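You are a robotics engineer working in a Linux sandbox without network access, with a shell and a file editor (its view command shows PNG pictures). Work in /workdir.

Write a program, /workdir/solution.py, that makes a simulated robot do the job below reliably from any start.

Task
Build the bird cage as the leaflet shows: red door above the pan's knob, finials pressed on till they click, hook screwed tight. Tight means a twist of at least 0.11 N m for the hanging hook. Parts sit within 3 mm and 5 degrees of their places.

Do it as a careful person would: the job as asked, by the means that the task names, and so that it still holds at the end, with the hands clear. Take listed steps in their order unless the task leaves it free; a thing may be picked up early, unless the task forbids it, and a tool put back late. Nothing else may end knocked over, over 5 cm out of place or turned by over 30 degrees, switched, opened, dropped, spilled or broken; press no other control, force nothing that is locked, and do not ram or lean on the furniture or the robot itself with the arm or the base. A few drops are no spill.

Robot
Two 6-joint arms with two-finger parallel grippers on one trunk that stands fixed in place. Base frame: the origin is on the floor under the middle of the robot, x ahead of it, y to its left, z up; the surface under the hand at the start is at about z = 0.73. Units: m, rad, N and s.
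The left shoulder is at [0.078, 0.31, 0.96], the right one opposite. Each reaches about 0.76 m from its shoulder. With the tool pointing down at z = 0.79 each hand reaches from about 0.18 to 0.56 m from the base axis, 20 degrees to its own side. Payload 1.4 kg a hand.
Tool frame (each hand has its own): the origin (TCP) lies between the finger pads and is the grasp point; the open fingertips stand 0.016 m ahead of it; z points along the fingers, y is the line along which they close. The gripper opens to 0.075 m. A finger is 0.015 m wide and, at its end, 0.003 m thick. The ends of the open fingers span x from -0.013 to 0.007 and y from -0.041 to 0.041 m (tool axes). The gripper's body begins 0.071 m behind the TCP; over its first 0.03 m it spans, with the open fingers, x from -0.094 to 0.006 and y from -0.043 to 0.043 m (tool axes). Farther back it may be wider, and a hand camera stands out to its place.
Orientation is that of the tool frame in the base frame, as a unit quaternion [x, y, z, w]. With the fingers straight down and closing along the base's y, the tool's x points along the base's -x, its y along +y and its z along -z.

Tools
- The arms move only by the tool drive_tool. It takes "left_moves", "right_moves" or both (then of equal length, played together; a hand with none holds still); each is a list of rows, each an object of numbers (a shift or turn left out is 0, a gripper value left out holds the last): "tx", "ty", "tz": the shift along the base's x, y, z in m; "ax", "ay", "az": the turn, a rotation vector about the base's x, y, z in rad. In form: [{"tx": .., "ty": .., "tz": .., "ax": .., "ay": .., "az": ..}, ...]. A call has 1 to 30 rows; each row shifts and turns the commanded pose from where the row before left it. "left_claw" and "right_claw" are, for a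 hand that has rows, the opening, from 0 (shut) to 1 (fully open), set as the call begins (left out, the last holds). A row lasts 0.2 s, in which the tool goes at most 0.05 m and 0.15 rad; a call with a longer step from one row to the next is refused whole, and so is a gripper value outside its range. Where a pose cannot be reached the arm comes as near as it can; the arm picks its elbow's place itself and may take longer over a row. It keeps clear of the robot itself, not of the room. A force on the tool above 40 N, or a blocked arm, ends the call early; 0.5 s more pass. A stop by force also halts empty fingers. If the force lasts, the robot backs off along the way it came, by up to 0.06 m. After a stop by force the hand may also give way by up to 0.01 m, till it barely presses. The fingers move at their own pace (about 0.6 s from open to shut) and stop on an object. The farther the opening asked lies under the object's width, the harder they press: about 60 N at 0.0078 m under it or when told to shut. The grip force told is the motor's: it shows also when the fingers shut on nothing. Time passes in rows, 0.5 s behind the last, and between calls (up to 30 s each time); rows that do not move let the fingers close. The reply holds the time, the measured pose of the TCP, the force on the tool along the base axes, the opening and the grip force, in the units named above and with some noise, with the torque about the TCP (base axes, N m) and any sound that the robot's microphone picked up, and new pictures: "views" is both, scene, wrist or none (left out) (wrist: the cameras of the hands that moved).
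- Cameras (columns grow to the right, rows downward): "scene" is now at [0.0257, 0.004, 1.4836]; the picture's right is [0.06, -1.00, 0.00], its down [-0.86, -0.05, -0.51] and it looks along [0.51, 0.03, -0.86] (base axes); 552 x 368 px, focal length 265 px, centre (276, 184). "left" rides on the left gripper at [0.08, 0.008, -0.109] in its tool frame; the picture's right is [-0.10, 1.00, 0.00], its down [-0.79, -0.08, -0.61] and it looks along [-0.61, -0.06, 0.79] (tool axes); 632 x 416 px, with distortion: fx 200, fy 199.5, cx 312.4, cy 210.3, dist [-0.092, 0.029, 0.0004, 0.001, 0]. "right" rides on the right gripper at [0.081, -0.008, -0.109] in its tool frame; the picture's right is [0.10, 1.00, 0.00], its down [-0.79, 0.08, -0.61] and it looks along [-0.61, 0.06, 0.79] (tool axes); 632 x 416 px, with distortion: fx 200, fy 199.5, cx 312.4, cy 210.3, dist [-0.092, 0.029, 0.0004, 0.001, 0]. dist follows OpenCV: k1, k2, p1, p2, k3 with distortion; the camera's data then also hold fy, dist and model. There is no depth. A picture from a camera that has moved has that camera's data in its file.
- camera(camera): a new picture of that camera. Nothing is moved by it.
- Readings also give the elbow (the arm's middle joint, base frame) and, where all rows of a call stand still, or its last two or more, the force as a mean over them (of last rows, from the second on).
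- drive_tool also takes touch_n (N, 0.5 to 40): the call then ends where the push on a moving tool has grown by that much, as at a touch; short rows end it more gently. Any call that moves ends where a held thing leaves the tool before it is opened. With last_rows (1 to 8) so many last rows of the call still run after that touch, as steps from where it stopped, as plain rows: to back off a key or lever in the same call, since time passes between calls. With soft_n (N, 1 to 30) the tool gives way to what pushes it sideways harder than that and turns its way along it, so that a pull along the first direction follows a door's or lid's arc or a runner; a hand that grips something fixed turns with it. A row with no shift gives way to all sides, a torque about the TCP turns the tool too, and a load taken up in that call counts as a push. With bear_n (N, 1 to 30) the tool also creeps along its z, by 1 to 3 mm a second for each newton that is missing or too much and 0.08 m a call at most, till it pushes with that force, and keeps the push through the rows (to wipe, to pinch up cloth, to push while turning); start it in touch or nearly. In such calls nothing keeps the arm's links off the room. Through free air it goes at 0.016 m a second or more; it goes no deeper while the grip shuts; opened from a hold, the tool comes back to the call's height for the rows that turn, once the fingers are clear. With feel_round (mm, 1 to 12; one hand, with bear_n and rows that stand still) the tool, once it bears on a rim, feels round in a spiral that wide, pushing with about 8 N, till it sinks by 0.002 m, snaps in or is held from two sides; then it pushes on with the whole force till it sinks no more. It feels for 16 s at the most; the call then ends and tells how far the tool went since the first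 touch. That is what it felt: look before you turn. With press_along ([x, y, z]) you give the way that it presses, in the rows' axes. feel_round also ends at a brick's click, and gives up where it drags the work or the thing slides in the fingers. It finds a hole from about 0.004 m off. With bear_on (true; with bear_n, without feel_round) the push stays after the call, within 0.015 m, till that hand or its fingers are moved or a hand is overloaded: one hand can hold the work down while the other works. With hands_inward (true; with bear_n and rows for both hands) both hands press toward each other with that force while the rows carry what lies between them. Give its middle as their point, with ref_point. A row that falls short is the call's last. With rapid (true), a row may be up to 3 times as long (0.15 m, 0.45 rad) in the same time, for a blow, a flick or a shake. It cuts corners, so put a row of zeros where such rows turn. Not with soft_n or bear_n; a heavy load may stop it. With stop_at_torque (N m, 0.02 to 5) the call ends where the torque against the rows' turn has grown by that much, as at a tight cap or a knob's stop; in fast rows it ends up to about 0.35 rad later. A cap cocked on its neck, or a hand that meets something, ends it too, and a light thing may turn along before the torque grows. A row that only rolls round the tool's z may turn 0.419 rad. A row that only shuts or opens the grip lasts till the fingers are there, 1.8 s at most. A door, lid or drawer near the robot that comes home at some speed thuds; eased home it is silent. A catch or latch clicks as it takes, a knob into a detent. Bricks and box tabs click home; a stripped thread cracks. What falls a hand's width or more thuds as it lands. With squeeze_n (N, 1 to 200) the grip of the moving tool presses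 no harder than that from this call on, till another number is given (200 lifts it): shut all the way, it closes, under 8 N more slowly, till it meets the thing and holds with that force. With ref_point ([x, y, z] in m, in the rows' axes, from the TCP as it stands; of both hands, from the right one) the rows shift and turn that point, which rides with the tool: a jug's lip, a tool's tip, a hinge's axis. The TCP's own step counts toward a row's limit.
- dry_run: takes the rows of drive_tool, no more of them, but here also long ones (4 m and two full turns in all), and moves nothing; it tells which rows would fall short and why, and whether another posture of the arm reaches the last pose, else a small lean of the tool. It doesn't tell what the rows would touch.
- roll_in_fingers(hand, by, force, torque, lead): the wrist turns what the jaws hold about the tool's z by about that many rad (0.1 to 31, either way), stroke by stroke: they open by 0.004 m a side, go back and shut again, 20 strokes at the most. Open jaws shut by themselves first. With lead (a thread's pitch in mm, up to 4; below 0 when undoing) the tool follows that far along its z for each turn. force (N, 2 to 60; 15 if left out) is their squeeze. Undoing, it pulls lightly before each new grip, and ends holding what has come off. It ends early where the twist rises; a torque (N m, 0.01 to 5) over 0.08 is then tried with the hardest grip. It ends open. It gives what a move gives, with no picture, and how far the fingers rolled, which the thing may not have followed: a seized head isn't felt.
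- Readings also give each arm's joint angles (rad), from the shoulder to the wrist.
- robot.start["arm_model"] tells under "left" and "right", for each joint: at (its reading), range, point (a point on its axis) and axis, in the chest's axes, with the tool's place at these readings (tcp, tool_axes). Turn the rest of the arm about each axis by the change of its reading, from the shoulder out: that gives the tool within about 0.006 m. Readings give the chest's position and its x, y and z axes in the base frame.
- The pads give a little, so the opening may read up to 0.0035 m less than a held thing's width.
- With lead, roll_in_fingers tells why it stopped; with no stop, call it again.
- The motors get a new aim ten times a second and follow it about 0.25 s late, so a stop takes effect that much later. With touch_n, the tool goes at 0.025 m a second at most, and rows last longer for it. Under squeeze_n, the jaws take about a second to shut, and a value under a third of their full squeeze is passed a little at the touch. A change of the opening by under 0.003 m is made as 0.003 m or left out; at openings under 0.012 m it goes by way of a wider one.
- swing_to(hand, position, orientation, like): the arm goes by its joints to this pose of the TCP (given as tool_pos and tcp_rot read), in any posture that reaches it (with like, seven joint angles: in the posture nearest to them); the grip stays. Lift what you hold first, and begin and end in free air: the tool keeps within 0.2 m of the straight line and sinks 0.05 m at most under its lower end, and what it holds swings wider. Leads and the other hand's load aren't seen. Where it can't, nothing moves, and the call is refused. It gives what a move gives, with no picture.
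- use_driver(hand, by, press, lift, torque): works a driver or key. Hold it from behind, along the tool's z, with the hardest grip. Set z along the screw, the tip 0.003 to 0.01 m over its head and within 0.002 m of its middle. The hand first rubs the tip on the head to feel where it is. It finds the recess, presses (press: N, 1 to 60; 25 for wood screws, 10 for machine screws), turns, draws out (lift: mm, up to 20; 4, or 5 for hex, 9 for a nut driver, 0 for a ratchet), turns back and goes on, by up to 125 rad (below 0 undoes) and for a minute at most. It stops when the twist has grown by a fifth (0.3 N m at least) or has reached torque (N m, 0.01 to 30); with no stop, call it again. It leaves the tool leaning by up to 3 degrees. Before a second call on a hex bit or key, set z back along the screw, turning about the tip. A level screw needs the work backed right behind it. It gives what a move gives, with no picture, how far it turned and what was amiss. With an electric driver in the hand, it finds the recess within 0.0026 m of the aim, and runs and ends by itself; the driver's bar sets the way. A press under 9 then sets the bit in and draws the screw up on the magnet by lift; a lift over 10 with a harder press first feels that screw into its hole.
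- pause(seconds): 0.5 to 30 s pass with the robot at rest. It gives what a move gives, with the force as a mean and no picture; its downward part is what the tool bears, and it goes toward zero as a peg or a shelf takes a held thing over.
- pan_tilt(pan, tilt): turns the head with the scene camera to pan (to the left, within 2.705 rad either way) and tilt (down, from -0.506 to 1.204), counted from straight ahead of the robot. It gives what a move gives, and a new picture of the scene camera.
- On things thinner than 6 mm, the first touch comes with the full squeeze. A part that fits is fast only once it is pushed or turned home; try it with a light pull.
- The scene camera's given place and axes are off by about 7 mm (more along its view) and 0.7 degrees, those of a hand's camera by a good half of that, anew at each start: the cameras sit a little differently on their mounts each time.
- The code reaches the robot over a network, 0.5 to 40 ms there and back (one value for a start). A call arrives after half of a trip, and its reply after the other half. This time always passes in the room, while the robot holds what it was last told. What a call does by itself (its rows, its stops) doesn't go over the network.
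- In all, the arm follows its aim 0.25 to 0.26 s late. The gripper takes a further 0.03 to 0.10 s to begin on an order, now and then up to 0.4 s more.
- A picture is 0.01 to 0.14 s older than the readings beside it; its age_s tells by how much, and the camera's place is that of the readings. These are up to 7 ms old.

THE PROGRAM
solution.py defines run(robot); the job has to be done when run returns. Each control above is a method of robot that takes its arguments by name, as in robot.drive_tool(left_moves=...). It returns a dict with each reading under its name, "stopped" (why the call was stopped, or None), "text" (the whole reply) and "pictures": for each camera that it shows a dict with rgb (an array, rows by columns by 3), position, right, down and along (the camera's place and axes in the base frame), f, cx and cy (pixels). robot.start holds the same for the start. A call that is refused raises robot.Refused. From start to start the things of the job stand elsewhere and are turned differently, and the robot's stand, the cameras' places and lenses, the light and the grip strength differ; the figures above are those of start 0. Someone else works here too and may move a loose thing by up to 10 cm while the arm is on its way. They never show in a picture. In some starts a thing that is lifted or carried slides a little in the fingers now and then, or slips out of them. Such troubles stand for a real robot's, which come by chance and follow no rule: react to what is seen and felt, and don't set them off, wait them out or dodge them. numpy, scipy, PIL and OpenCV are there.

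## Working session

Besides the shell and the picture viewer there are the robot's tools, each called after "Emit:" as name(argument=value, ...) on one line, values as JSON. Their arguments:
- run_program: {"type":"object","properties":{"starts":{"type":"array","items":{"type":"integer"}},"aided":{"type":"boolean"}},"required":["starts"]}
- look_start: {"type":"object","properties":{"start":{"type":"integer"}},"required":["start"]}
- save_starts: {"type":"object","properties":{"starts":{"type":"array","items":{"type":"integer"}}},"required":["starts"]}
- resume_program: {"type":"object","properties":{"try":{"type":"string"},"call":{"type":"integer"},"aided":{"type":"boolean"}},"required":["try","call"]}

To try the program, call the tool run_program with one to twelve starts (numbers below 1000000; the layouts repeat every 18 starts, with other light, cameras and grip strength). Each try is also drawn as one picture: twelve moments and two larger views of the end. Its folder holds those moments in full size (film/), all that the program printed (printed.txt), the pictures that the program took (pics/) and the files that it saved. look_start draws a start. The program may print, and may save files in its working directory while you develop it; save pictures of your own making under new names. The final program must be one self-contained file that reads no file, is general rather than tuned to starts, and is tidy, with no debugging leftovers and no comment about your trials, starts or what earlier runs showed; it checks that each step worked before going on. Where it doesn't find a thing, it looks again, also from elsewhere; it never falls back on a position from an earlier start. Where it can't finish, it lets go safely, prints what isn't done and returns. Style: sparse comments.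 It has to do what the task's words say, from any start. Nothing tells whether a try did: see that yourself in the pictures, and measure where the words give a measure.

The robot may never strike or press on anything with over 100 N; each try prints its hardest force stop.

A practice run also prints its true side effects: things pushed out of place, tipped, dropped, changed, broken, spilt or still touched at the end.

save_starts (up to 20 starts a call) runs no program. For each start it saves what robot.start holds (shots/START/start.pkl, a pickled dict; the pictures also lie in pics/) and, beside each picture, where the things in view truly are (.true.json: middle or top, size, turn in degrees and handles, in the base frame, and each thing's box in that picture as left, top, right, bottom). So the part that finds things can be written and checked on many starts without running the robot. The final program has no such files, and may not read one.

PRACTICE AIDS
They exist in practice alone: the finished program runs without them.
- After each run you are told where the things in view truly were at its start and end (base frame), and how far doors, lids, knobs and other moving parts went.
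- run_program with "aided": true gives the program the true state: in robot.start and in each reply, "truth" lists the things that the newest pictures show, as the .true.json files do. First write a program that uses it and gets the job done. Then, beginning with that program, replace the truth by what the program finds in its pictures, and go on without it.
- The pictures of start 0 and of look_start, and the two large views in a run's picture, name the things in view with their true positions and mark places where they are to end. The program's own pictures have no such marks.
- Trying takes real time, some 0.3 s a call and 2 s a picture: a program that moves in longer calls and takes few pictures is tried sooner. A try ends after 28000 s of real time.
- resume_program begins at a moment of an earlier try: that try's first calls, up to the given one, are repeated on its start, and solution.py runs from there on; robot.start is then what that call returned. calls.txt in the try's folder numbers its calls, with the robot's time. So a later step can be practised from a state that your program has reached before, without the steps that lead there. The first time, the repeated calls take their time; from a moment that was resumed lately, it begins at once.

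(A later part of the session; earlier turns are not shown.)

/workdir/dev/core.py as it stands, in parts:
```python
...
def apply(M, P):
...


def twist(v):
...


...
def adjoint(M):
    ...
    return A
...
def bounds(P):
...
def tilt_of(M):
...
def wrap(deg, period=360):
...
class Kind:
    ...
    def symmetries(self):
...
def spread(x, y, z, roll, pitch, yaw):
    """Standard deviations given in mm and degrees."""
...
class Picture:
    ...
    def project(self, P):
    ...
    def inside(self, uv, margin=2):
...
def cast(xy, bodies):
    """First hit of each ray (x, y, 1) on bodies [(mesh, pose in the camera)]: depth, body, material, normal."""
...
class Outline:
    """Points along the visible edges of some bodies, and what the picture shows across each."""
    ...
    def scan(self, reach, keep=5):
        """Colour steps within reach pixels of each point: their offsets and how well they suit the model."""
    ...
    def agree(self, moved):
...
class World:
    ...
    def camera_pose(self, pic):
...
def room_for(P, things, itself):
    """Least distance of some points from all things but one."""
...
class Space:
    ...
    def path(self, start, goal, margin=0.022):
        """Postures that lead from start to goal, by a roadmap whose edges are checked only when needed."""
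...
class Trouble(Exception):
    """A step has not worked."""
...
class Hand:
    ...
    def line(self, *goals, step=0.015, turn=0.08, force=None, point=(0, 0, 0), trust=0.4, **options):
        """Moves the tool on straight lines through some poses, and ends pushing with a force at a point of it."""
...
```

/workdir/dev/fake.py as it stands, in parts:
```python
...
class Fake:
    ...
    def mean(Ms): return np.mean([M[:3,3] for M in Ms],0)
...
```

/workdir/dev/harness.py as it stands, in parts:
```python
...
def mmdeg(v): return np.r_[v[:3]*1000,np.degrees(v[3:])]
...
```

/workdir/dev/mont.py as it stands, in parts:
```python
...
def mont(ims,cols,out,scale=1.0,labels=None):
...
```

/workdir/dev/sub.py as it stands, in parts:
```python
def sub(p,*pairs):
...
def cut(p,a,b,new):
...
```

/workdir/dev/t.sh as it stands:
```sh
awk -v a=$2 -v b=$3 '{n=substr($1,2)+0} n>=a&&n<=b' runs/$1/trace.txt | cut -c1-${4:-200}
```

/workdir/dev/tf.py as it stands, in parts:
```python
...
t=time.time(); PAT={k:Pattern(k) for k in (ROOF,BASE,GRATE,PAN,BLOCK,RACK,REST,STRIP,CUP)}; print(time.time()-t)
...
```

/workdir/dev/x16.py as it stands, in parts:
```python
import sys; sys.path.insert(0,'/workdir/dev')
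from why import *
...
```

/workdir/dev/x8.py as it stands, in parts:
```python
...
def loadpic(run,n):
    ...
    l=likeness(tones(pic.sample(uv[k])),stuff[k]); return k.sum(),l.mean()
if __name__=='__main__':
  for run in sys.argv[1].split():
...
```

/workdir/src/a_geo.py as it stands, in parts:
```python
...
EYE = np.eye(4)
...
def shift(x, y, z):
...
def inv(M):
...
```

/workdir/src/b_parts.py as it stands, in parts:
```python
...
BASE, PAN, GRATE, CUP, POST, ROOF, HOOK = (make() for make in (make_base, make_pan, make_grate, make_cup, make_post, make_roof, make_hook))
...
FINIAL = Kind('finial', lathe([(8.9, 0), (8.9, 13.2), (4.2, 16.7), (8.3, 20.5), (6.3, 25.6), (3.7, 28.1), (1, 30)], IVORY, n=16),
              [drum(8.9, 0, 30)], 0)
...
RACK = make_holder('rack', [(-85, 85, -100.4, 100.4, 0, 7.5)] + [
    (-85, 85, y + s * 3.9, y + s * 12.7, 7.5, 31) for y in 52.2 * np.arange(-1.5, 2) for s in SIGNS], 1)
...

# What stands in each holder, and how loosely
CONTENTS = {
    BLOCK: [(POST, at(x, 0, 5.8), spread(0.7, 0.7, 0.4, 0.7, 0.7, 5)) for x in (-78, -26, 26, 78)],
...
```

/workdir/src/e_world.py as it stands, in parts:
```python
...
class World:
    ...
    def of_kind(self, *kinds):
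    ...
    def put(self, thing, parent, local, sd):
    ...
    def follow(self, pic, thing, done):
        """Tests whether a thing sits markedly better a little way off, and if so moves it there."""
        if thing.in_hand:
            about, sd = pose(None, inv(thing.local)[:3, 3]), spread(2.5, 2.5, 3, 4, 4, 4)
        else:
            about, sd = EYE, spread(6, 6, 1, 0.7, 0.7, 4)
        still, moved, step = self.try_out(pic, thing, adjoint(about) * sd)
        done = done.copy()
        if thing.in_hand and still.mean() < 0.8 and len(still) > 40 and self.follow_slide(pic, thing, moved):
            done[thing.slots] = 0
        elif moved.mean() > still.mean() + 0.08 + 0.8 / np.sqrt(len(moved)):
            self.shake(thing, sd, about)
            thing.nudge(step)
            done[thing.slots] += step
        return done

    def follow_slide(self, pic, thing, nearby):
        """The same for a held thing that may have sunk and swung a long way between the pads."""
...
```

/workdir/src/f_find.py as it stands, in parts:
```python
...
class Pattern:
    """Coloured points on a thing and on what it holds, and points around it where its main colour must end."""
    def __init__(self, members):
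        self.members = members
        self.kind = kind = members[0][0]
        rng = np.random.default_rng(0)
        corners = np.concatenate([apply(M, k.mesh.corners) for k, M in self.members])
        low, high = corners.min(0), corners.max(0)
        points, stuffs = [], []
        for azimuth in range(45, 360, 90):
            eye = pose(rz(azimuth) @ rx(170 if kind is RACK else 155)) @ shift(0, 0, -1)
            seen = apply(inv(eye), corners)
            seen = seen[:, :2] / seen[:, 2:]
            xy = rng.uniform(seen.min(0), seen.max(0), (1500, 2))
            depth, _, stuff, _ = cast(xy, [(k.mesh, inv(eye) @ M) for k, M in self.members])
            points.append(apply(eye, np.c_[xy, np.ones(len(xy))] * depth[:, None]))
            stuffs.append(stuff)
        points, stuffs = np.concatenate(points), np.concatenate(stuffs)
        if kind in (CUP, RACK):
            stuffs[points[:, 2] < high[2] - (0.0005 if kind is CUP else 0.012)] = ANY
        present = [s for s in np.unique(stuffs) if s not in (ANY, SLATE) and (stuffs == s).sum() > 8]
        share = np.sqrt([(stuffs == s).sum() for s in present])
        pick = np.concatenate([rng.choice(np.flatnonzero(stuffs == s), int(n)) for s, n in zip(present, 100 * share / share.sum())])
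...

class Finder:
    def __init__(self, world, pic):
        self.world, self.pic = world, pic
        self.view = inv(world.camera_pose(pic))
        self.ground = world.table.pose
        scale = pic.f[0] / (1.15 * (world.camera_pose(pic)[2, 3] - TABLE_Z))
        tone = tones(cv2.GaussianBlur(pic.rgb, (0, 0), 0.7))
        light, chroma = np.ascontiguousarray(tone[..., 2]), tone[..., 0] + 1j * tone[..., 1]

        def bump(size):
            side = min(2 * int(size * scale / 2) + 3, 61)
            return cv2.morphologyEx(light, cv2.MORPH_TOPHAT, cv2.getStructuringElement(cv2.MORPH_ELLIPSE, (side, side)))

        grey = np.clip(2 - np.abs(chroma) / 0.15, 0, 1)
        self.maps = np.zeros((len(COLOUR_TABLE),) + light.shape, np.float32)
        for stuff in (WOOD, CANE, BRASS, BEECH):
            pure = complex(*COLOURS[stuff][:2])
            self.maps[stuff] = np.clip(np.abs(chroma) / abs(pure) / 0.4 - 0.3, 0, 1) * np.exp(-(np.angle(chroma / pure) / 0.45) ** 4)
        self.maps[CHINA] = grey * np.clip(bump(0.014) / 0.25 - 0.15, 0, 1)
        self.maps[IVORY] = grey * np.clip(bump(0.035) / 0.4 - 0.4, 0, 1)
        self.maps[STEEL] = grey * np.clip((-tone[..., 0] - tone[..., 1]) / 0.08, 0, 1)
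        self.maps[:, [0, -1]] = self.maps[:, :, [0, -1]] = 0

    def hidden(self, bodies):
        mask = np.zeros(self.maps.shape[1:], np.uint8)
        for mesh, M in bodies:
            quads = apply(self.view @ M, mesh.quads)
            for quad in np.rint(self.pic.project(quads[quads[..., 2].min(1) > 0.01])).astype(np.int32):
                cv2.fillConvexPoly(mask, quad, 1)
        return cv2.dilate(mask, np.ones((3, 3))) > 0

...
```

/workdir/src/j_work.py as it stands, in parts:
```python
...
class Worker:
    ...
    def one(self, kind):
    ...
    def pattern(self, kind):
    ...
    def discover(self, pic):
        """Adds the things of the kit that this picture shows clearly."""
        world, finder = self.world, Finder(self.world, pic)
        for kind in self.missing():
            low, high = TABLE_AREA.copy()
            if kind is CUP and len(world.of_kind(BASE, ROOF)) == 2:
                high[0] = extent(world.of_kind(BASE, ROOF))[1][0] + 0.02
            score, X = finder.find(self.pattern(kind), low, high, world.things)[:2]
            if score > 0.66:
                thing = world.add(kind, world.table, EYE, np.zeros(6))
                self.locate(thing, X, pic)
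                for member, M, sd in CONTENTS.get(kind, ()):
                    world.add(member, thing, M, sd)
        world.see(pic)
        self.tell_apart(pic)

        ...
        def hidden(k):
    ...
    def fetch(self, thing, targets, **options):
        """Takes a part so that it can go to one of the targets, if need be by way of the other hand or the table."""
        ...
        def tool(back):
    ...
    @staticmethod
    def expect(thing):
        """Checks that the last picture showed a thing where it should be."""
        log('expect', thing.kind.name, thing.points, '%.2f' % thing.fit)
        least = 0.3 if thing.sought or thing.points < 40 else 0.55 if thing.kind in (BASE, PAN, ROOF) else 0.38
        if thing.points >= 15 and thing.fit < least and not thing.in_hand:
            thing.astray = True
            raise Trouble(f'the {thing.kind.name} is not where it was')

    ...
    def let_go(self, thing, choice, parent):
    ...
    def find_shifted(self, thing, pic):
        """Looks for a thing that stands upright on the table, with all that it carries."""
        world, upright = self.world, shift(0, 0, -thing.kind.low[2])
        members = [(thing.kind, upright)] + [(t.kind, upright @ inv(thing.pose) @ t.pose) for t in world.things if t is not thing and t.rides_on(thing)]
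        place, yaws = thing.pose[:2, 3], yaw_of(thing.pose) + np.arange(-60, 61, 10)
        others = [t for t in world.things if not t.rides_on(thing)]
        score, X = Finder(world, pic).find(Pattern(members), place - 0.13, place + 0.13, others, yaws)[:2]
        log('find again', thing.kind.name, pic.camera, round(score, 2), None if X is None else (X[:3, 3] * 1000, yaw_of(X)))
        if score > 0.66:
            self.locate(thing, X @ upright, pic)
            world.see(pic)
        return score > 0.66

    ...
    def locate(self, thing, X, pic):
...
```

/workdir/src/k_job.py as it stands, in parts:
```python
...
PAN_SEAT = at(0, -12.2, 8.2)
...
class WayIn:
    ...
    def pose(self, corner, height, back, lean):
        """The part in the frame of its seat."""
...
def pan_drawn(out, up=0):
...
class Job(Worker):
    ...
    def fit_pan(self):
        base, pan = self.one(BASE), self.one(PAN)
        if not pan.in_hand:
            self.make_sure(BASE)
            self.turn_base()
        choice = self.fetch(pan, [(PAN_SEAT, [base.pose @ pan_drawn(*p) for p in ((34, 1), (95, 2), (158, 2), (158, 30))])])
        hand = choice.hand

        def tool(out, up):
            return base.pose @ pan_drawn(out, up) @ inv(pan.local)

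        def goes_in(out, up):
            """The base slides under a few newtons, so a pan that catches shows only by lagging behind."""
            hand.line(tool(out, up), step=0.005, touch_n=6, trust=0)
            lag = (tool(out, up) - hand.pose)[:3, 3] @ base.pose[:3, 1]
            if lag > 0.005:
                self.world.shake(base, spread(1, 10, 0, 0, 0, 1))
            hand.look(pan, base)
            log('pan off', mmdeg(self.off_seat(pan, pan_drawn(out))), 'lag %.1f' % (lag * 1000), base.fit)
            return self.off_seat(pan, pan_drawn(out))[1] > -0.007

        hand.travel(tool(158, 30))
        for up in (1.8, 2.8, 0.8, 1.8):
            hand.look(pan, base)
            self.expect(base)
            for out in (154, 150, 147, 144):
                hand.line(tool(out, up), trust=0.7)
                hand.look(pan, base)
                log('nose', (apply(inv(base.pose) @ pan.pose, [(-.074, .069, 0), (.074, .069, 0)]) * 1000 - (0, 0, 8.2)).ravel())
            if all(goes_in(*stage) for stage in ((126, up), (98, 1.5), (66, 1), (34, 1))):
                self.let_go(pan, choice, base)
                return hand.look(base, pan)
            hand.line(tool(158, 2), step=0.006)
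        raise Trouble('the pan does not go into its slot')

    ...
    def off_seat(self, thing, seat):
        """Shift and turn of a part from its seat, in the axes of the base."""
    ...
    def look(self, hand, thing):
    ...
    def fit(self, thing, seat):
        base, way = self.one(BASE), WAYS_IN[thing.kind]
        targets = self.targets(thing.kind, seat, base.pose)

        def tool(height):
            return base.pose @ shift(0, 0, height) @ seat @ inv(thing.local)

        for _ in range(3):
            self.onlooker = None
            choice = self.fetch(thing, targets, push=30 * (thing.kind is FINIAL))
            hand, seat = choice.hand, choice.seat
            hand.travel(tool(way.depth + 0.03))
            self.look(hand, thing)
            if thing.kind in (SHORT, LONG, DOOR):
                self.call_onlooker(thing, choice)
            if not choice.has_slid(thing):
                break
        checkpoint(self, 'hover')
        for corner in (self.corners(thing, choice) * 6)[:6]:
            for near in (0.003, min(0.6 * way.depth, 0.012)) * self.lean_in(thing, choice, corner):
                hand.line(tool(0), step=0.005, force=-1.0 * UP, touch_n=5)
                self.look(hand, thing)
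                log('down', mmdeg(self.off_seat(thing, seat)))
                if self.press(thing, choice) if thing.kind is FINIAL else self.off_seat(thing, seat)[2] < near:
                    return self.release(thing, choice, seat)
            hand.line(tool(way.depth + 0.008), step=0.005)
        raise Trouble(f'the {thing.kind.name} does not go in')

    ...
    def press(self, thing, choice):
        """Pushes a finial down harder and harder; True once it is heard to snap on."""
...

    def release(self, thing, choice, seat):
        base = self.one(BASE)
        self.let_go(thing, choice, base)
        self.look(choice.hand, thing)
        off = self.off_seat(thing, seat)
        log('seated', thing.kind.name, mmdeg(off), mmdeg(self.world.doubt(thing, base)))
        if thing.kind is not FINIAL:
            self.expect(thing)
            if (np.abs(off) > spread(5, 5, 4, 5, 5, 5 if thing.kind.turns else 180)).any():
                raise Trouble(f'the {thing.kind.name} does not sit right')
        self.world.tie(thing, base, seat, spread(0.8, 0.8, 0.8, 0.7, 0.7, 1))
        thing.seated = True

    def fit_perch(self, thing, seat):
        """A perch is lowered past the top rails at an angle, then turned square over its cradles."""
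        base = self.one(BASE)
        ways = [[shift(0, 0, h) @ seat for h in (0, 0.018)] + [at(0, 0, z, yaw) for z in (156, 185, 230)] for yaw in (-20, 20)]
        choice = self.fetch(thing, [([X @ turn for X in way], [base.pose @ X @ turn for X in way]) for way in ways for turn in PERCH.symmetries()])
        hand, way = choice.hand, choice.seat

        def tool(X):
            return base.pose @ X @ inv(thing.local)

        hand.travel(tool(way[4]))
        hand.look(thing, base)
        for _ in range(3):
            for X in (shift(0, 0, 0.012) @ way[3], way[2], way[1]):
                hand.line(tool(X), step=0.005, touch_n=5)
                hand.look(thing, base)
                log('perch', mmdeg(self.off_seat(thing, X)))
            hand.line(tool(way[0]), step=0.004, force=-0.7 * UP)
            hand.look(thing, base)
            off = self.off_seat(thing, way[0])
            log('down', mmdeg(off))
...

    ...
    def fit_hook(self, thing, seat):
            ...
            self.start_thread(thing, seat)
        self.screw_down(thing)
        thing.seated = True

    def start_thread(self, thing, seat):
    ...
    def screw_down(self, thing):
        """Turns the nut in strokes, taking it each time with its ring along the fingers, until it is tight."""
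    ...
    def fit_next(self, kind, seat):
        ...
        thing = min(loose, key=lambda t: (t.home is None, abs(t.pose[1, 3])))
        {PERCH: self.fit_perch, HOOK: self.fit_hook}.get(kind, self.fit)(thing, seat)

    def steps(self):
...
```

```bash
cd /workdir && cat > /tmp/e1.py <<'E'
import sys; sys.path.insert(0,'/workdir/dev')
from sub import *
cut('k_job.py','    def release(self, thing, choice, seat):','    def fit_perch(self','''    def release(self, thing, choice, seat):
        """Lets go of a part, which settles into its seat, and checks that it has."""
        base = self.one(BASE)
        self.let_go(thing, choice, base)
        self.world.put(thing, base, seat, spread(1, 1, 1, 0.7, 0.7, 1))
        self.look(choice.hand, thing)
        log('seated', thing.kind.name, mmdeg(self.off_seat(thing, seat)), thing.points, thing.fit)
        if thing.kind is not FINIAL:
            self.expect(thing, 0.25)
            if not self.sits(thing, seat):
                raise Trouble(f'the {thing.kind.name} does not sit right')

    def sits(self, thing, seat):
        offs = np.abs([self.off_seat(thing, seat @ turn) for turn in thing.kind.symmetries()])
        return (offs < spread(5, 5, 4, 5, 5, 8)).all(1).any()

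''')
sub('k_job.py',
"""                if self.press(thing, choice) if thing.kind is FINIAL else self.off_seat(thing, seat)[2] < near:
""","""                if self.press(thing, choice) if thing.kind is FINIAL else (self.off_seat(thing, seat)[:3] ** 2 < np.square((0.0055, 0.0055, near))).all():
""") if 0 else None
sub('k_job.py',
"""                if self.press(thing, choice) if thing.kind is FINIAL else self.off_seat(thing, seat)[2] < near:
""","""                off = self.off_seat(thing, seat)
                if self.press(thing, choice) if thing.kind is FINIAL else off[2] < near and np.abs(off[:2]).max() < 0.006:
""",
"""        self.screw_down(thing)
        thing.seated = True
""","""        self.screw_down(thing)
""",
"""        {PERCH: self.fit_perch, HOOK: self.fit_hook}.get(kind, self.fit)(thing, seat)
""","""        if thing.in_hand or kind in (FINIAL, HOOK) or not self.sits(thing, seat):
            {PERCH: self.fit_perch, HOOK: self.fit_hook}.get(kind, self.fit)(thing, seat)
        thing.seated = True
""",
"""        def tool(out, up):
            return base.pose @ pan_drawn(out, up) @ inv(pan.local)
""","""        def tool(out, up):
            return base.pose @ shift(aside, 0, 0) @ pan_drawn(out, up) @ inv(pan.local)
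""",
"""        choice = self.fetch(pan, [(PAN_SEAT, [base.pose @ pan_drawn(*p) for p in ((34, 1), (95, 2), (158, 2), (158, 30))])])
        hand = choice.hand
""","""        choice = self.fetch(pan, [(PAN_SEAT, [base.pose @ pan_drawn(*p) for p in ((34, 1), (95, 2), (158, 2), (158, 30))])])
        hand, aside = choice.hand, 0.0
""",
"""        for up in (1.8, 2.8, 0.8, 1.8):
""","""        for up in (1.8, 2.8, 1.8, 0.8, 3.5, 1.8):
""",
"""            hand.line(tool(158, 2), step=0.006)
        raise Trouble('the pan does not""","""            # the corner that catches turns the base, which shows on which side it was
            aside = np.clip(aside + np.clip(0.06 * self.off_seat(pan, PAN_SEAT)[5], -0.002, 0.002), -0.005, 0.005)
            hand.line(tool(158, 2), step=0.006)
        raise Trouble('the pan does not""")
sub('j_work.py',
"""    def expect(thing):
""","""    def expect(thing, least=None):
""",
"""        least = 0.3 if thing.sought""","""        least = least or (0.3 if thing.sought""",
"""(BASE, PAN, ROOF) else 0.38
""","""(BASE, PAN, ROOF) else 0.38)
""")
sub('e_world.py',
"""        else:
            about, sd = EYE, spread(6, 6, 1, 0.7, 0.7, 4)
""","""        elif thing.parent.kind is BASE and thing.kind is not PAN:
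            about, sd = EYE, spread(3, 3, 6, 2, 2, 3)
        else:
            about, sd = pose(thing.pose[:3, :3].T), spread(6, 6, 1, 0.7, 0.7, 4)
""")
E
python3 /tmp/e1.py; grep -n "def tilt_of" -A4 src/a_geo.py; grep -n "def bounds" -A3 src/a_geo.py; grep -n "^def \|^class \|^[A-Z_]* = " src/a_geo.py | tr '\n' ';'; sed -n '/^class Mesh/,$p' src/a_geo.py; bash dev/t.sh 024_start55 343 353 220
```

```text
102:def tilt_of(M):
103-    return np.degrees(np.arccos(np.clip(M[2, 2], -1, 1)))
104-
105-
106-def wrap(deg, period=360):
94:def bounds(P):
95-    return P.min(0), P.max(0)
96-
97-
16:MM = 0.001;17:EYE = np.eye(4);18:UP = np.array([0.0, 0.0, 1.0]);19:DOWN = np.diag([-1.0, 1.0, -1.0]);24:def rot(v):;28:def rotvec(R):;32:def rx(deg):;36:def ry(deg):;40:def rz(deg):;44:def pose(R=None, p=(0, 0, 0)):;52:def shift(x, y, z):;56:def moved(T, offset):;62:def inv(M):;66:def apply(M, P):;70:def twist(v):;74:def untwist(M):;78:def skew(v):;82:def adjoint(M):;89:def unit(v):;94:def bounds(P):;98:def yaw_of(M):;102:def tilt_of(M):;106:def wrap(deg, period=360):;110:def between(A, B, t):;119:def loft(rings, stuff, closed=True):;132:def rect(x0, x1, y0, y1, z):;137:def box(x0, x1, y0, y1, z0, z1, stuff):;141:def lathe(profile, stuff, at=(0, 0), n=20, closed=True):;146:def placed(solids, R=None, p=(0, 0, 0)):;151:def rod(a, b, r, stuff, n=6):;157:class Mesh:;class Mesh:
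    """Quads for ray casting and their edges. Edges of 'plain' solids only hide things."""

    def __init__(self, solids, plain=()):
        quads, stuffs, edges, sides = [], [], [], []
        for k, faces in enumerate(list(solids) + list(plain)):
            seen = {}
            for quad, stuff in faces:
                keys = [tuple(np.round(v, 4) + 0.0) for v in quad]
                for i in range(4):
                    a, b = keys[i], keys[(i + 1) % 4]
                    if a != b and k < len(solids):
                        if (b, a) in seen:
                            edges.append((quad[i], quad[(i + 1) % 4]))
                            sides.append((seen[b, a], len(quads)))
                        seen[a, b] = len(quads)
                quads.append(quad)
                stuffs.append(stuff)
        self.quads = np.array(quads) * MM
        self.stuff = np.array(stuffs)
        q = self.quads
        cross = np.cross(q[:, 2] - q[:, 0], q[:, 3] - q[:, 1])
        self.area = np.linalg.norm(cross, axis=1) / 2
        self.normals = unit(cross)
        self.edges = np.array(edges).reshape(-1, 2, 3) * MM
        self.sides = np.array(sides, int).reshape(-1, 2)
        a, b = self.sides.T
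        self.sharp = ((self.normals[a] * self.normals[b]).sum(1) < 0.45) | (self.stuff[a] != self.stuff[b])
        self.low, self.high = q.min((0, 1)), q.max((0, 1))
        self.corners = np.array([[x, y, z] for x in (self.low[0], self.high[0])
                                 for y in (self.low[1], self.high[1]) for z in (self.low[2], self.high[2])])
[343] drive_tool r 7  t 444.3 F [0.6, -0.8, -0.3] w 21.5
[344] see right inn 0.9 0.31 base:0.97/89 [-0.1 -0.  -0.  -0.   0.   0. ] post:0.73/123 [ 0.1  0.  -0.   0.  -0.  -0. ]
[344]    hover [-1. -1.] [ 0.3 -1.9 -0.1] [ 9.  -8.2  0.2] [ 0.6 -0.8 -0.3]
[345] drive_tool r 4  t 446.5 F [0.2, 0.9, 0.0] w 21.5
[345]    dip [-0.1 -1.9 -5.2] [ 8.9 -8.6 -0.2] [0.2 0.9 0. ]
[346] drive_tool r 2  t 447.4 F [1.2, 1.4, -0.1] w 21.5
[346]    slid [ 0.6  0.5 -5.8] [ 8.9 -8.8 -0.2] [ 1.2  1.4 -0.1]
[347] drive_tool r 13  t 450.6 F [-0.3, -0.3, -0.3] w 21.1
[347]    up [  3.1   0.7 -11.7] [0.3 0.6 0.1] [-0.3 -0.3 -0.3]
[348] drive_tool r 2  t 451.6 F [-0.8, -0.4, 0.0] w 21.1
[349] see right inn 1.7 0.18 base:0.95/97 [-0.1 -0.  -0.  -0.   0.  -0. ] post:0.74/120 [ 0.1  0.  -0.   0.   0.  -0. ]
[349]    seen [  0.9   0.3 -10.6] [ 0.2  0.5 -0.1] [-0.8 -0.4  0. ]
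[350] drive_tool r 7 {'touch_n': 5} t 454.5 F [0.1, 0.5, 0.0] w 21.1 stopped in row 7 (right hand): the force on the tool changed by as much as was asked; the commanded pose now lies on the row's line, as far along as th
[351] slide post right 106 0.68 19.0 -> 0.75 26.5 [22.2  0.  18.2  0.1  0.1  0.1]
[351] see right inn 0.3 0.21 base:0.91/100 [-0.1  0.  -0.   0.   0.  -0. ] post:0.69/101 [  2.2   0.3 -29.    0.2  -0.6  -0.2]
[351] down [  0.    1.8 -28.1   0.4   0.3  -0.2]
[352] drive_tool r 2  t 456.2 F [-0.4, 0.6, 1.0] w 21.1
[353] drive_tool r 1 {'right_claw': 0.47} t 457.2 F [-0.5, 0.1, -0.3] w 35.1
```

```bash
cd /workdir && grep -H "\] slide " runs/02*/trace.txt | cut -c6-170; python3 - <<'E'
import sys; sys.path.insert(0,'dev')
import cv2, numpy as np, glob
from mont import mont
print([f.split('/')[-1] for f in sorted(glob.glob('runs/024_start51/ov/*.jpg'),key=lambda f:int(f.split('/')[-1][:-4]))][-24:])
E
grep -n "find again\|TROUBLE" runs/024_start51/trace.txt | sed -n 1,12p | cut -c1-170
```

```text
024_start54/trace.txt:[170] slide cup right 57 0.57 4.1 -> 0.78 11.4 [ 0.3  0.1  2.8  0.  11.8 -0. ]
024_start55/trace.txt:[351] slide post right 106 0.68 19.0 -> 0.75 26.5 [22.2  0.  18.2  0.1  0.1  0.1]
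024_start56/trace.txt:[195] slide cup right 46 0.74 11.2 -> 0.87 17.7 [ 0.4  0.1  2.6  0.  11.5 -0.1]
024_start56/trace.txt:[262] slide post left 130 0.71 27.7 -> 0.78 38.8 [13.5 -0.1 11.4 -0.1 -1.4  0. ]
024_start59/trace.txt:[151] slide cup right 58 0.67 10.0 -> 0.74 17.0 [-2.   0.1  5.7  0.1 11.8 -0.1]
024_start59/trace.txt:[164] slide cup right 44 0.39 -5.0 -> 0.71 8.2 [-9.  -0.1 -4.7  0.1 -6.1 -0. ]
024_start59/trace.txt:[172] slide cup right 55 0.53 1.7 -> 0.78 9.8 [-1.4 -0.1  1.7  0.1 -5.  -0. ]
024_start59/trace.txt:[191] slide cup right 53 0.39 -6.1 -> 0.71 7.5 [ 2.   0.  12.5  0.  15.6 -0. ]
['132.jpg', '135.jpg', '137.jpg', '141.jpg', '144.jpg', '146.jpg', '149.jpg', '152.jpg', '155.jpg', '157.jpg', '159.jpg', '162.jpg', '165.jpg', '168.jpg', '170.jpg', '172.jpg', '175.jpg', '178.jpg', '181.jpg', '183.jpg', '185.jpg', '188.jpg', '191.jpg', '194.jpg']
84:[57] find again rack scene 0.33 (array([512.6, 316.4, 729.7]), np.float64(18.11043693109741))
154:[106] TROUBLE the grate slipped out
159:[108] find again grate scene 0.82 (array([ 362.9, -259. ,  729.1]), np.float64(88.26921849918577))
210:[142] TROUBLE the cup slipped out
215:[144] find again cup scene 0.0 None
219:[146] find again cup right 0.0 None
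223:[149] find again cup left 0.23 (array([ 415.3, -316.2,  729.7]), np.float64(0.013014243981011689))
227:[152] find again cup right 0.45 (array([ 374.4, -265. ,  729.8]), np.float64(-0.043113077916441464))
231:[155] find again cup left 0.4 (array([ 390.6, -276.8,  729.9]), np.float64(0.010274948630203994))
233:[156] TROUBLE the cup is nowhere to be seen
237:[157] find again cup scene 0.33 (array([ 404.4, -350.4,  729.9]), np.float64(0.0009006951202455697))
241:[159] find again cup right 0.0 None
```

```bash
cd /workdir && python3 - <<'E'
import sys; sys.path.insert(0,'/workdir/dev')
from x8 import *
from mont import mont
ims=[];lab=[]
for run,n,p in (('024_start51',144,(0.39,-0.28,0.745)),('024_start51',146,(0.39,-0.28,0.745)),('024_start51',149,(0.39,-0.28,0.745)),('024_start51',152,(0.39,-0.28,0.745)),('024_start56',632,(0.40,-0.17,0.745)),('024_start56',635,(0.40,-0.17,0.745)),('024_start56',637,(0.40,-0.17,0.745)),('024_start59',645,(0.40,-0.27,0.745))):
    w,pic,_=loadpic(run,n); uv=pic.project(apply(inv(w.camera_pose(pic)),np.array([p])))[0]
    r=40 if pic.camera=='scene' else 60
    im=cv2.getRectSubPix(pic.raw[:,:,::-1].copy(),(2*r,2*r),tuple(map(float,uv)))
    im=cv2.resize(im,(380,380),interpolation=cv2.INTER_CUBIC)
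    ims.append(im if pic.camera=='scene' else im[::-1,::-1].copy()); lab.append(n)
mont(ims,4,'/workdir/v/a.png',1,lab)
E
```

```text
(no output)
```

View /workdir/v/a.png

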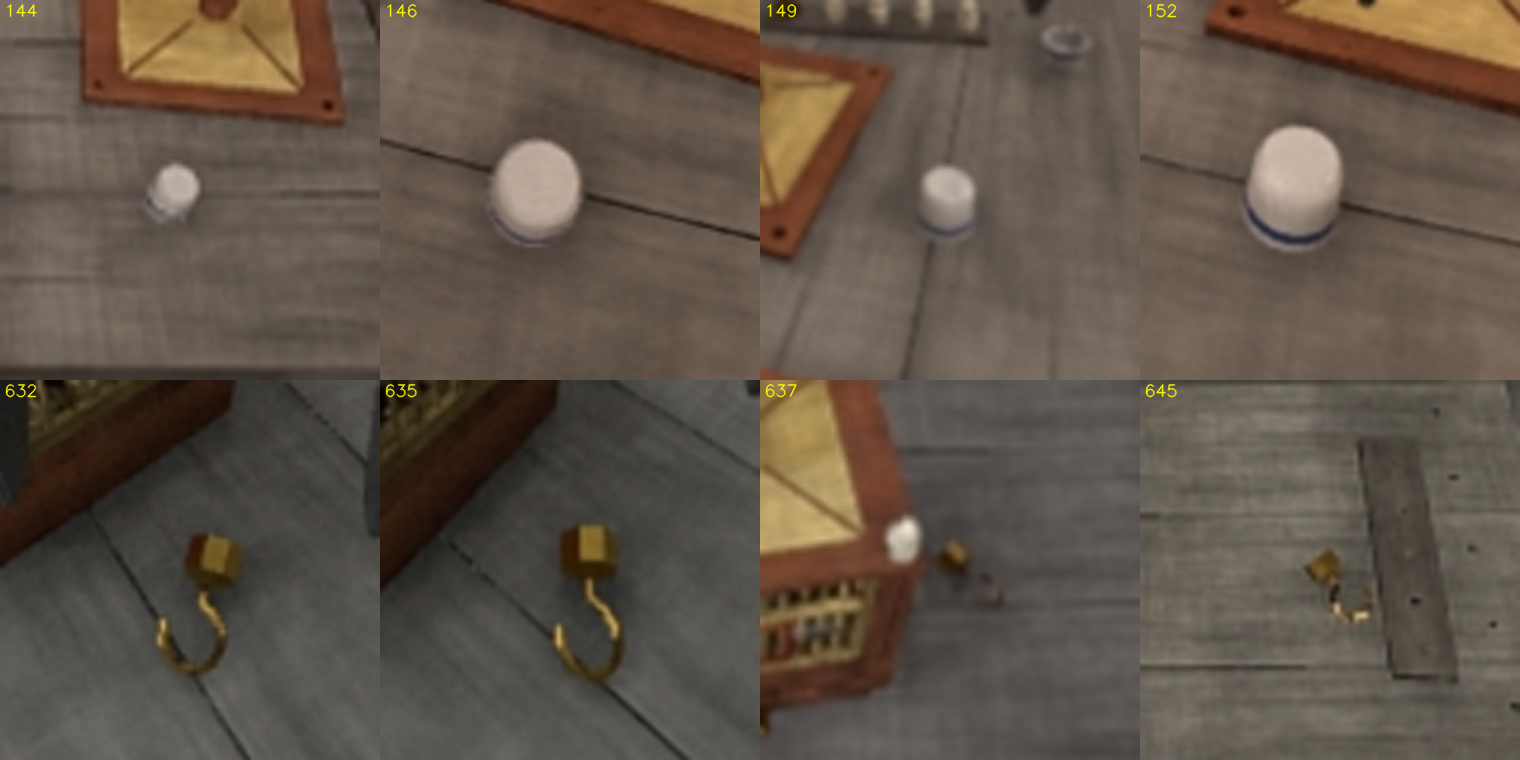

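```bash
cd /workdir && cp -r src /tmp/src_before_fallen && cat > /tmp/e2.py <<'E'
import sys; sys.path.insert(0,'/workdir/dev')
from sub import *
# ---- parts
sub('b_parts.py',
"""# What stands in each holder, and how loosely
""",'''def resting(kind, R):
    """Pose of a part that is turned by R and lies on the ground, with its middle over the origin."""
    low, high = bounds(kind.mesh.quads.reshape(-1, 3) @ R.T)
    return pose(R, -np.r_[(low[:2] + high[:2]) / 2, low[2]])


# How a part that has been dropped can come to rest, if not just upright
FALLEN = {CUP: [rz(0), ry(85), ry(180)], FINIAL: [rz(0), ry(90)], POST: [ry(90)],
          HOOK: [rz(0)] + [ry(90) @ rz(roll) for roll in (-90, -45, 45, 90)]}

# What stands in each holder, and how loosely
''')
# ---- world
sub('e_world.py',
"""        if thing.in_hand and still.mean() < 0.8 and len(still) > 40 and self.follow_slide(pic, thing, moved):
""","""        loose = thing.in_hand and room_for(apply(thing.pose, thing.kind.points), self.things, thing) > 0
        if loose and still.mean() < 0.8 and len(still) > 40 and self.follow_slide(pic, thing, moved):
""")
# ---- finder
sub('f_find.py',
"""        self.kind = kind = members[0][0]
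""","""        kind, upright = members[0][0], tilt_of(members[0][1]) < 45
        self.turns = kind.turns if upright else 1
""",
"""        points, stuffs = [], []
        for azimuth""","""        points, stuffs, slopes = [], [], []
        for azimuth""",
"""            depth, _, stuff, _ = cast(xy,""","""            depth, _, stuff, normal = cast(xy,""",
"""            stuffs.append(stuff)
        points, stuffs = np.concatenate(points), np.concatenate(stuffs)
        if kind in (CUP, RACK):
""","""            stuffs.append(stuff)
            slopes.append(normal @ eye[2, :3])
        points, stuffs, slopes = map(np.concatenate, (points, stuffs, slopes))
        if kind is CUP and not upright:
            stuffs = np.where((stuffs == CHINA) & (slopes > 0.6) & (points[:, 2] > 0.02), IVORY, ANY)
        elif kind in (CUP, RACK):
""",
"""class Finder:
    def __init__(self, world, pic):
        self.world, self.pic = world, pic
""",'''class Finder:
    """Searches a picture for a pattern: on the bare table, or also on top of other things if the part was dropped."""

    def __init__(self, world, pic, dropped=False):
        self.world, self.pic, self.dropped = world, pic, dropped
''',
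"bump(0.035)","bump(0.05)")
cut('f_find.py','    def hidden(self, bodies):',None,'''    def unexplained(self, others):
        """The colour maps without what the arms hide and what other things account for."""
        bodies = [(t.kind.mesh, t.pose) for t in others] + [b for arm in self.world.arms.values() for b in arm.bodies()]
        maps = self.maps.copy()
        for family in ([WOOD, CANE, BRASS, BEECH], [CHINA, IVORY, STEEL]):
            mask = np.zeros(maps.shape[1:], np.uint8)
            for mesh, M in bodies:
                quads = apply(self.view @ M, mesh.quads[np.isin(mesh.stuff, family + [BLACK, ANY])])
                for quad in np.rint(self.pic.project(quads[quads[..., 2].min(1) > 0.01])).astype(np.int32):
                    cv2.fillConvexPoly(mask, quad, 1)
            maps[family] = np.minimum(maps[family], 1 - 0.85 * cv2.dilate(mask, np.ones((3, 3))))
        return maps

    def colour_score(self, pattern, places, count, maps):
        M = self.view @ self.ground
        P, stuff, outside = pattern.points[:count].astype(np.float32), pattern.stuff[:count], pattern.outside[:count]
        label = np.where(outside, -1, stuff)
        groups = (label[:, None] == np.unique(label)).astype(np.float32)
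        scores = []
        for part in np.array_split(places.astype(np.float32), len(places) // 8000 + 1):
            x, y, z, yaw = part.T[..., None]
            c, s = np.cos(np.radians(yaw)), np.sin(np.radians(yaw))
            Q = np.stack([x + c * P[:, 0] - s * P[:, 1], y + s * P[:, 0] + c * P[:, 1], z + P[:, 2]], -1)
            uv = np.clip(np.rint(self.pic.project(apply(M, Q))), 0, self.pic.size - 1).astype(int)
            value = maps[stuff, uv[..., 1], uv[..., 0]]
            value = np.where(outside, 1 - (value if self.dropped else self.maps[stuff, uv[..., 1], uv[..., 0]]), value)
            scores.append(np.exp(np.log(value @ (groups / groups.sum(0)) + 0.03) @ groups.mean(0)))
        return np.concatenate(scores)

    def footing(self, low, high, step, others):
        """Points of a grid, within a rectangle and within the picture, on which a thing could stand."""
        grid = np.stack(np.meshgrid(np.arange(low[0], high[0], step), np.arange(low[1], high[1], step), [0]), -1).reshape(-1, 3)
        top = np.zeros(len(grid))
        for thing in others:
            kind, M = thing.kind, inv(self.ground) @ thing.pose
            over = (np.abs(apply(inv(M), grid)[:, None] - kind.centres) < kind.halves + 0.008)[..., :2].all(2)
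            top = np.maximum(top, (over * (M[2, 3] + kind.centres[:, 2] + kind.halves[:, 2])).max(1))
        grid[:, 2] = top
        return grid[self.pic.inside(self.pic.project(apply(self.view @ self.ground, grid))) & (self.dropped | (top == 0))]

    def candidates(self, pattern, low, high, others, yaws, keep=10):
        """Best places by colour."""
        fine = self.unexplained(others)
        coarse = np.array([cv2.blur(cv2.dilate(m, np.ones((3, 3))), (3, 3)) for m in fine])
        step, turns = np.clip(pattern.size / 7, 0.003, 0.011), pattern.turns
        grid = self.footing(low, high, step, others)
        if not len(grid):
            return []
        if yaws is None or not turns:
            yaws = np.arange(0, 360 / turns, 10) if turns else [0]
        places = np.concatenate([np.c_[grid, np.full(len(grid), yaw)] for yaw in yaws])
        places = places[np.argsort(-self.colour_score(pattern, places, 30, coarse))[:8000]]
        rng, jitter = np.random.default_rng(0), np.array([step, step, 0, 10 * (turns > 0)]) / 2
        for scale, count, maps in ((1, 800, coarse), (0.6, 400, fine), (0.3, 400, fine)):
            places = places[np.argsort(-self.colour_score(pattern, places, None, maps))]
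            cells = np.unique(np.floor(places / (jitter * 2 + 1e-9)), axis=0, return_index=True)[1]
            places = places[np.sort(cells)[:count]]
            places = np.r_[places, np.repeat(places, 6, 0) + rng.normal(size=(6 * len(places), 4)) * jitter * scale]
        scores, found = self.colour_score(pattern, places, None, fine), []
        while len(found) < keep and scores.max() > 0.3:
            k = scores.argmax()
            found.append((scores[k], self.ground @ pose(rz(places[k, 3]), places[k, :3])))
            scores[(np.linalg.norm(places[:, :2] - places[k, :2], axis=1) < 0.015) & (np.abs(wrap(places[:, 3] - places[k, 3])) < 12)] = 0
        return found

    def edge_score(self, members, X):
        """Share of the edges that are found, after settling the pose on them."""
        sd = spread(4, 4, 1.5, 4, 4, 5) if self.dropped else spread(4, 4, 0.5, 0.2, 0.2, 3)
        share = 0.0
        for scale in (1, 0.4):
            o = Outline(self.pic, [(k.mesh, self.view @ X @ M) for k, M in members], range(len(members)), 2)
            if len(o.uv) < 12:
                return 0.0, X
            A = o.gain @ adjoint(self.view @ X) * sd * scale
            o.scan(np.clip(3 * np.linalg.norm(A, axis=1).max(), 4, 30))
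            z = o.search(A, 600)
            share, X = o.agree(A @ z).mean(), X @ twist(z * sd * scale)
        return share, X

    def find(self, pattern, low, high, others, yaws=None):
        """Score of the likeliest place, and the pose of the pattern's first member there."""
        found = [(0.0, None, 0, 0)]
        for colour, X in self.candidates(pattern, low, high, others, yaws):
            edges, X = self.edge_score(pattern.members, X)
            found.append(((colour + edges) / 2, X @ pattern.members[0][1], colour, edges))
        return max(found, key=lambda f: f[0])
''')
sub('j_work.py',"self.locate(thing, X @ upright, pic)","self.locate(thing, X, pic)")
E
python3 /tmp/e2.py; cat > dev/x17.py <<'E'
import sys; sys.path.insert(0,'/workdir/dev')
from x8 import *
def search(run,n,kind,c,r=0.25,verbose=True):
    w,pic,_=loadpic(run,n); t=[t for t in w.of_kind(kind) if t.astray or t.sought][0]; others=[o for o in w.things if o is not t]
    F=Finder(w,pic,True); c=np.array(c); out=[]; t0=time.time()
    for R in FALLEN.get(kind,[rz(0)]):
        s,X,a,b=F.find(Pattern([(kind,resting(kind,R))]),c-r,c+r,others); out.append((s,X,a,b))
    print(run,n,pic.camera,'%.0fs'%(time.time()-t0),' | '.join('%.2f (%.2f %.2f) %s t%.0f r%.0f'%(s,a,b,np.round(X[:3,3]*1000).astype(int),tilt_of(X),np.degrees(np.arctan2(X[2,1],-X[2,0]))) if X is not None else '-' for s,X,a,b in out))
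if __name__=='__main__':
    for n in (144,146,149,152): search('024_start51',n,CUP,(0.4,-0.3))
    for n in (632,635,637): search('024_start56',n,HOOK,(0.4,-0.2))
    search('024_start59',645,HOOK,(0.4,-0.2))
E
export OMP_NUM_THREADS=1; python3 dev/x17.py; head -20 dev/tf.py
```

```text
024_start51 144 scene 4s 0.51 (0.58 0.44) [ 646 -425  728] t1 r-34 | 0.74 (0.97 0.51) [ 374 -253  744] t85 r-0 | 0.81 (1.02 0.61) [ 386 -265  759] t180 r-22
024_start51 146 right 3s 0.53 (0.57 0.50) [ 636 -409  735] t0 r105 | 0.68 (0.98 0.38) [ 393 -272  745] t88 r0 | 0.87 (1.03 0.70) [ 386 -267  759] t179 r118
024_start51 149 left 4s 0.47 (0.58 0.36) [ 537 -387  737] t0 r109 | 0.75 (1.00 0.50) [ 391 -281  746] t87 r1 | 0.83 (1.02 0.64) [ 389 -269  759] t179 r-40
024_start51 152 right 3s 0.67 (0.80 0.54) [ 637 -442  729] t1 r21 | 0.65 (0.96 0.34) [ 385 -265  746] t90 r1 | 0.84 (1.00 0.67) [ 387 -267  760] t176 r-141
024_start56 632 right 6s 0.62 (0.85 0.39) [ 412 -170  729] t2 r-59 | 0.78 (0.87 0.69) [ 417 -167  742] t91 r-90 | 0.70 (0.80 0.60) [ 416 -167  743] t92 r-47 | 0.80 (0.88 0.72) [ 417 -167  743] t92 r49 | 0.86 (0.91 0.81) [ 417 -167  742] t91 r90
024_start56 635 right 6s 0.59 (0.86 0.32) [ 414 -169  729] t1 r-84 | 0.74 (0.87 0.60) [ 417 -166  743] t92 r-91 | 0.71 (0.83 0.59) [ 416 -166  743] t92 r-47 | 0.79 (0.89 0.69) [ 417 -167  744] t93 r50 | 0.77 (0.90 0.64) [ 417 -167  742] t91 r88
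024_start56 637 scene 6s 0.61 (0.65 0.57) [ 408 -174  729] t1 r-50 | 0.58 (0.63 0.52) [ 413 -166  742] t90 r-91 | 0.62 (0.60 0.64) [ 416 -169  742] t90 r-45 | 0.61 (0.65 0.57) [ 414 -167  742] t90 r44 | 0.66 (0.61 0.70) [ 406 -183  742] t90 r91
024_start59 645 scene 6s 0.75 (0.71 0.79) [ 404 -268  728] t1 r167 | 0.72 (0.67 0.76) [ 399 -273  741] t90 r-89 | 0.78 (0.66 0.90) [ 409 -262  740] t89 r-46 | 0.75 (0.71 0.79) [ 408 -262  741] t89 r45 | 0.64 (0.66 0.61) [ 391 -260  741] t91 r90
exec(open('/workdir/dev/t.py').read())
t=time.time(); PAT={k:Pattern(k) for k in (ROOF,BASE,GRATE,PAN,BLOCK,RACK,REST,STRIP,CUP)}; print(time.time()-t)
ims=[]
for s in eval(sys.argv[1]):
    st,TP=shot(s%18)
    if s>17:
        L=pickle.load(open(glob.glob(f'runs/*_start{s}/log.pkl')[0],'rb')); st={**L[0],'pictures':{**L[0]['pictures'],**L[1]['pictures']}}
    w=World(st)
    if s>17: [a.read(L[1]) for a in w.arms.values()]
    pic=Picture('scene',st['pictures']['scene']); t=time.time(); F=Finder(w,pic); out=[]
    for k in list(PAT)+[CUP]:
        back=max([apply(t.pose,t.kind.mesh.corners)[:,0].max() for t in w.of_kind(BASE,ROOF)]+[0]) if k is CUP else .75
        sc,X,c,e=F.find(PAT[k],(.2,-.62),(back,.62),w.things)
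        if X is None: out.append('none'); continue
        ref={RACK:(DOOR,LONG,SHORT),BLOCK:(POST,),REST:(PERCH,)}.get(k,(k,))
        T=[M for kk,M in TP if kk in ref]
        if k is not CUP and T: T=[pose(T[0][:3,:3],np.mean([M[:3,3] for M in T],0))]
        d=min([(np.linalg.norm((M-X)[:2,3])*1000,wrap(yaw_of(M)-yaw_of(X),180 if k is BASE else 360/(k.turns or 360))) for M in T] or [(0,0)])
        out.append(f'{k.name[:2]} {c*100:.0f}/{e*100:.0f} {d[0]:.0f}'+('!!' if d[0]>33 or abs(d[1])>10 else ''))
        th=w.add(k,w.table,inv(w.table.pose)@X,ON_TABLE)
```

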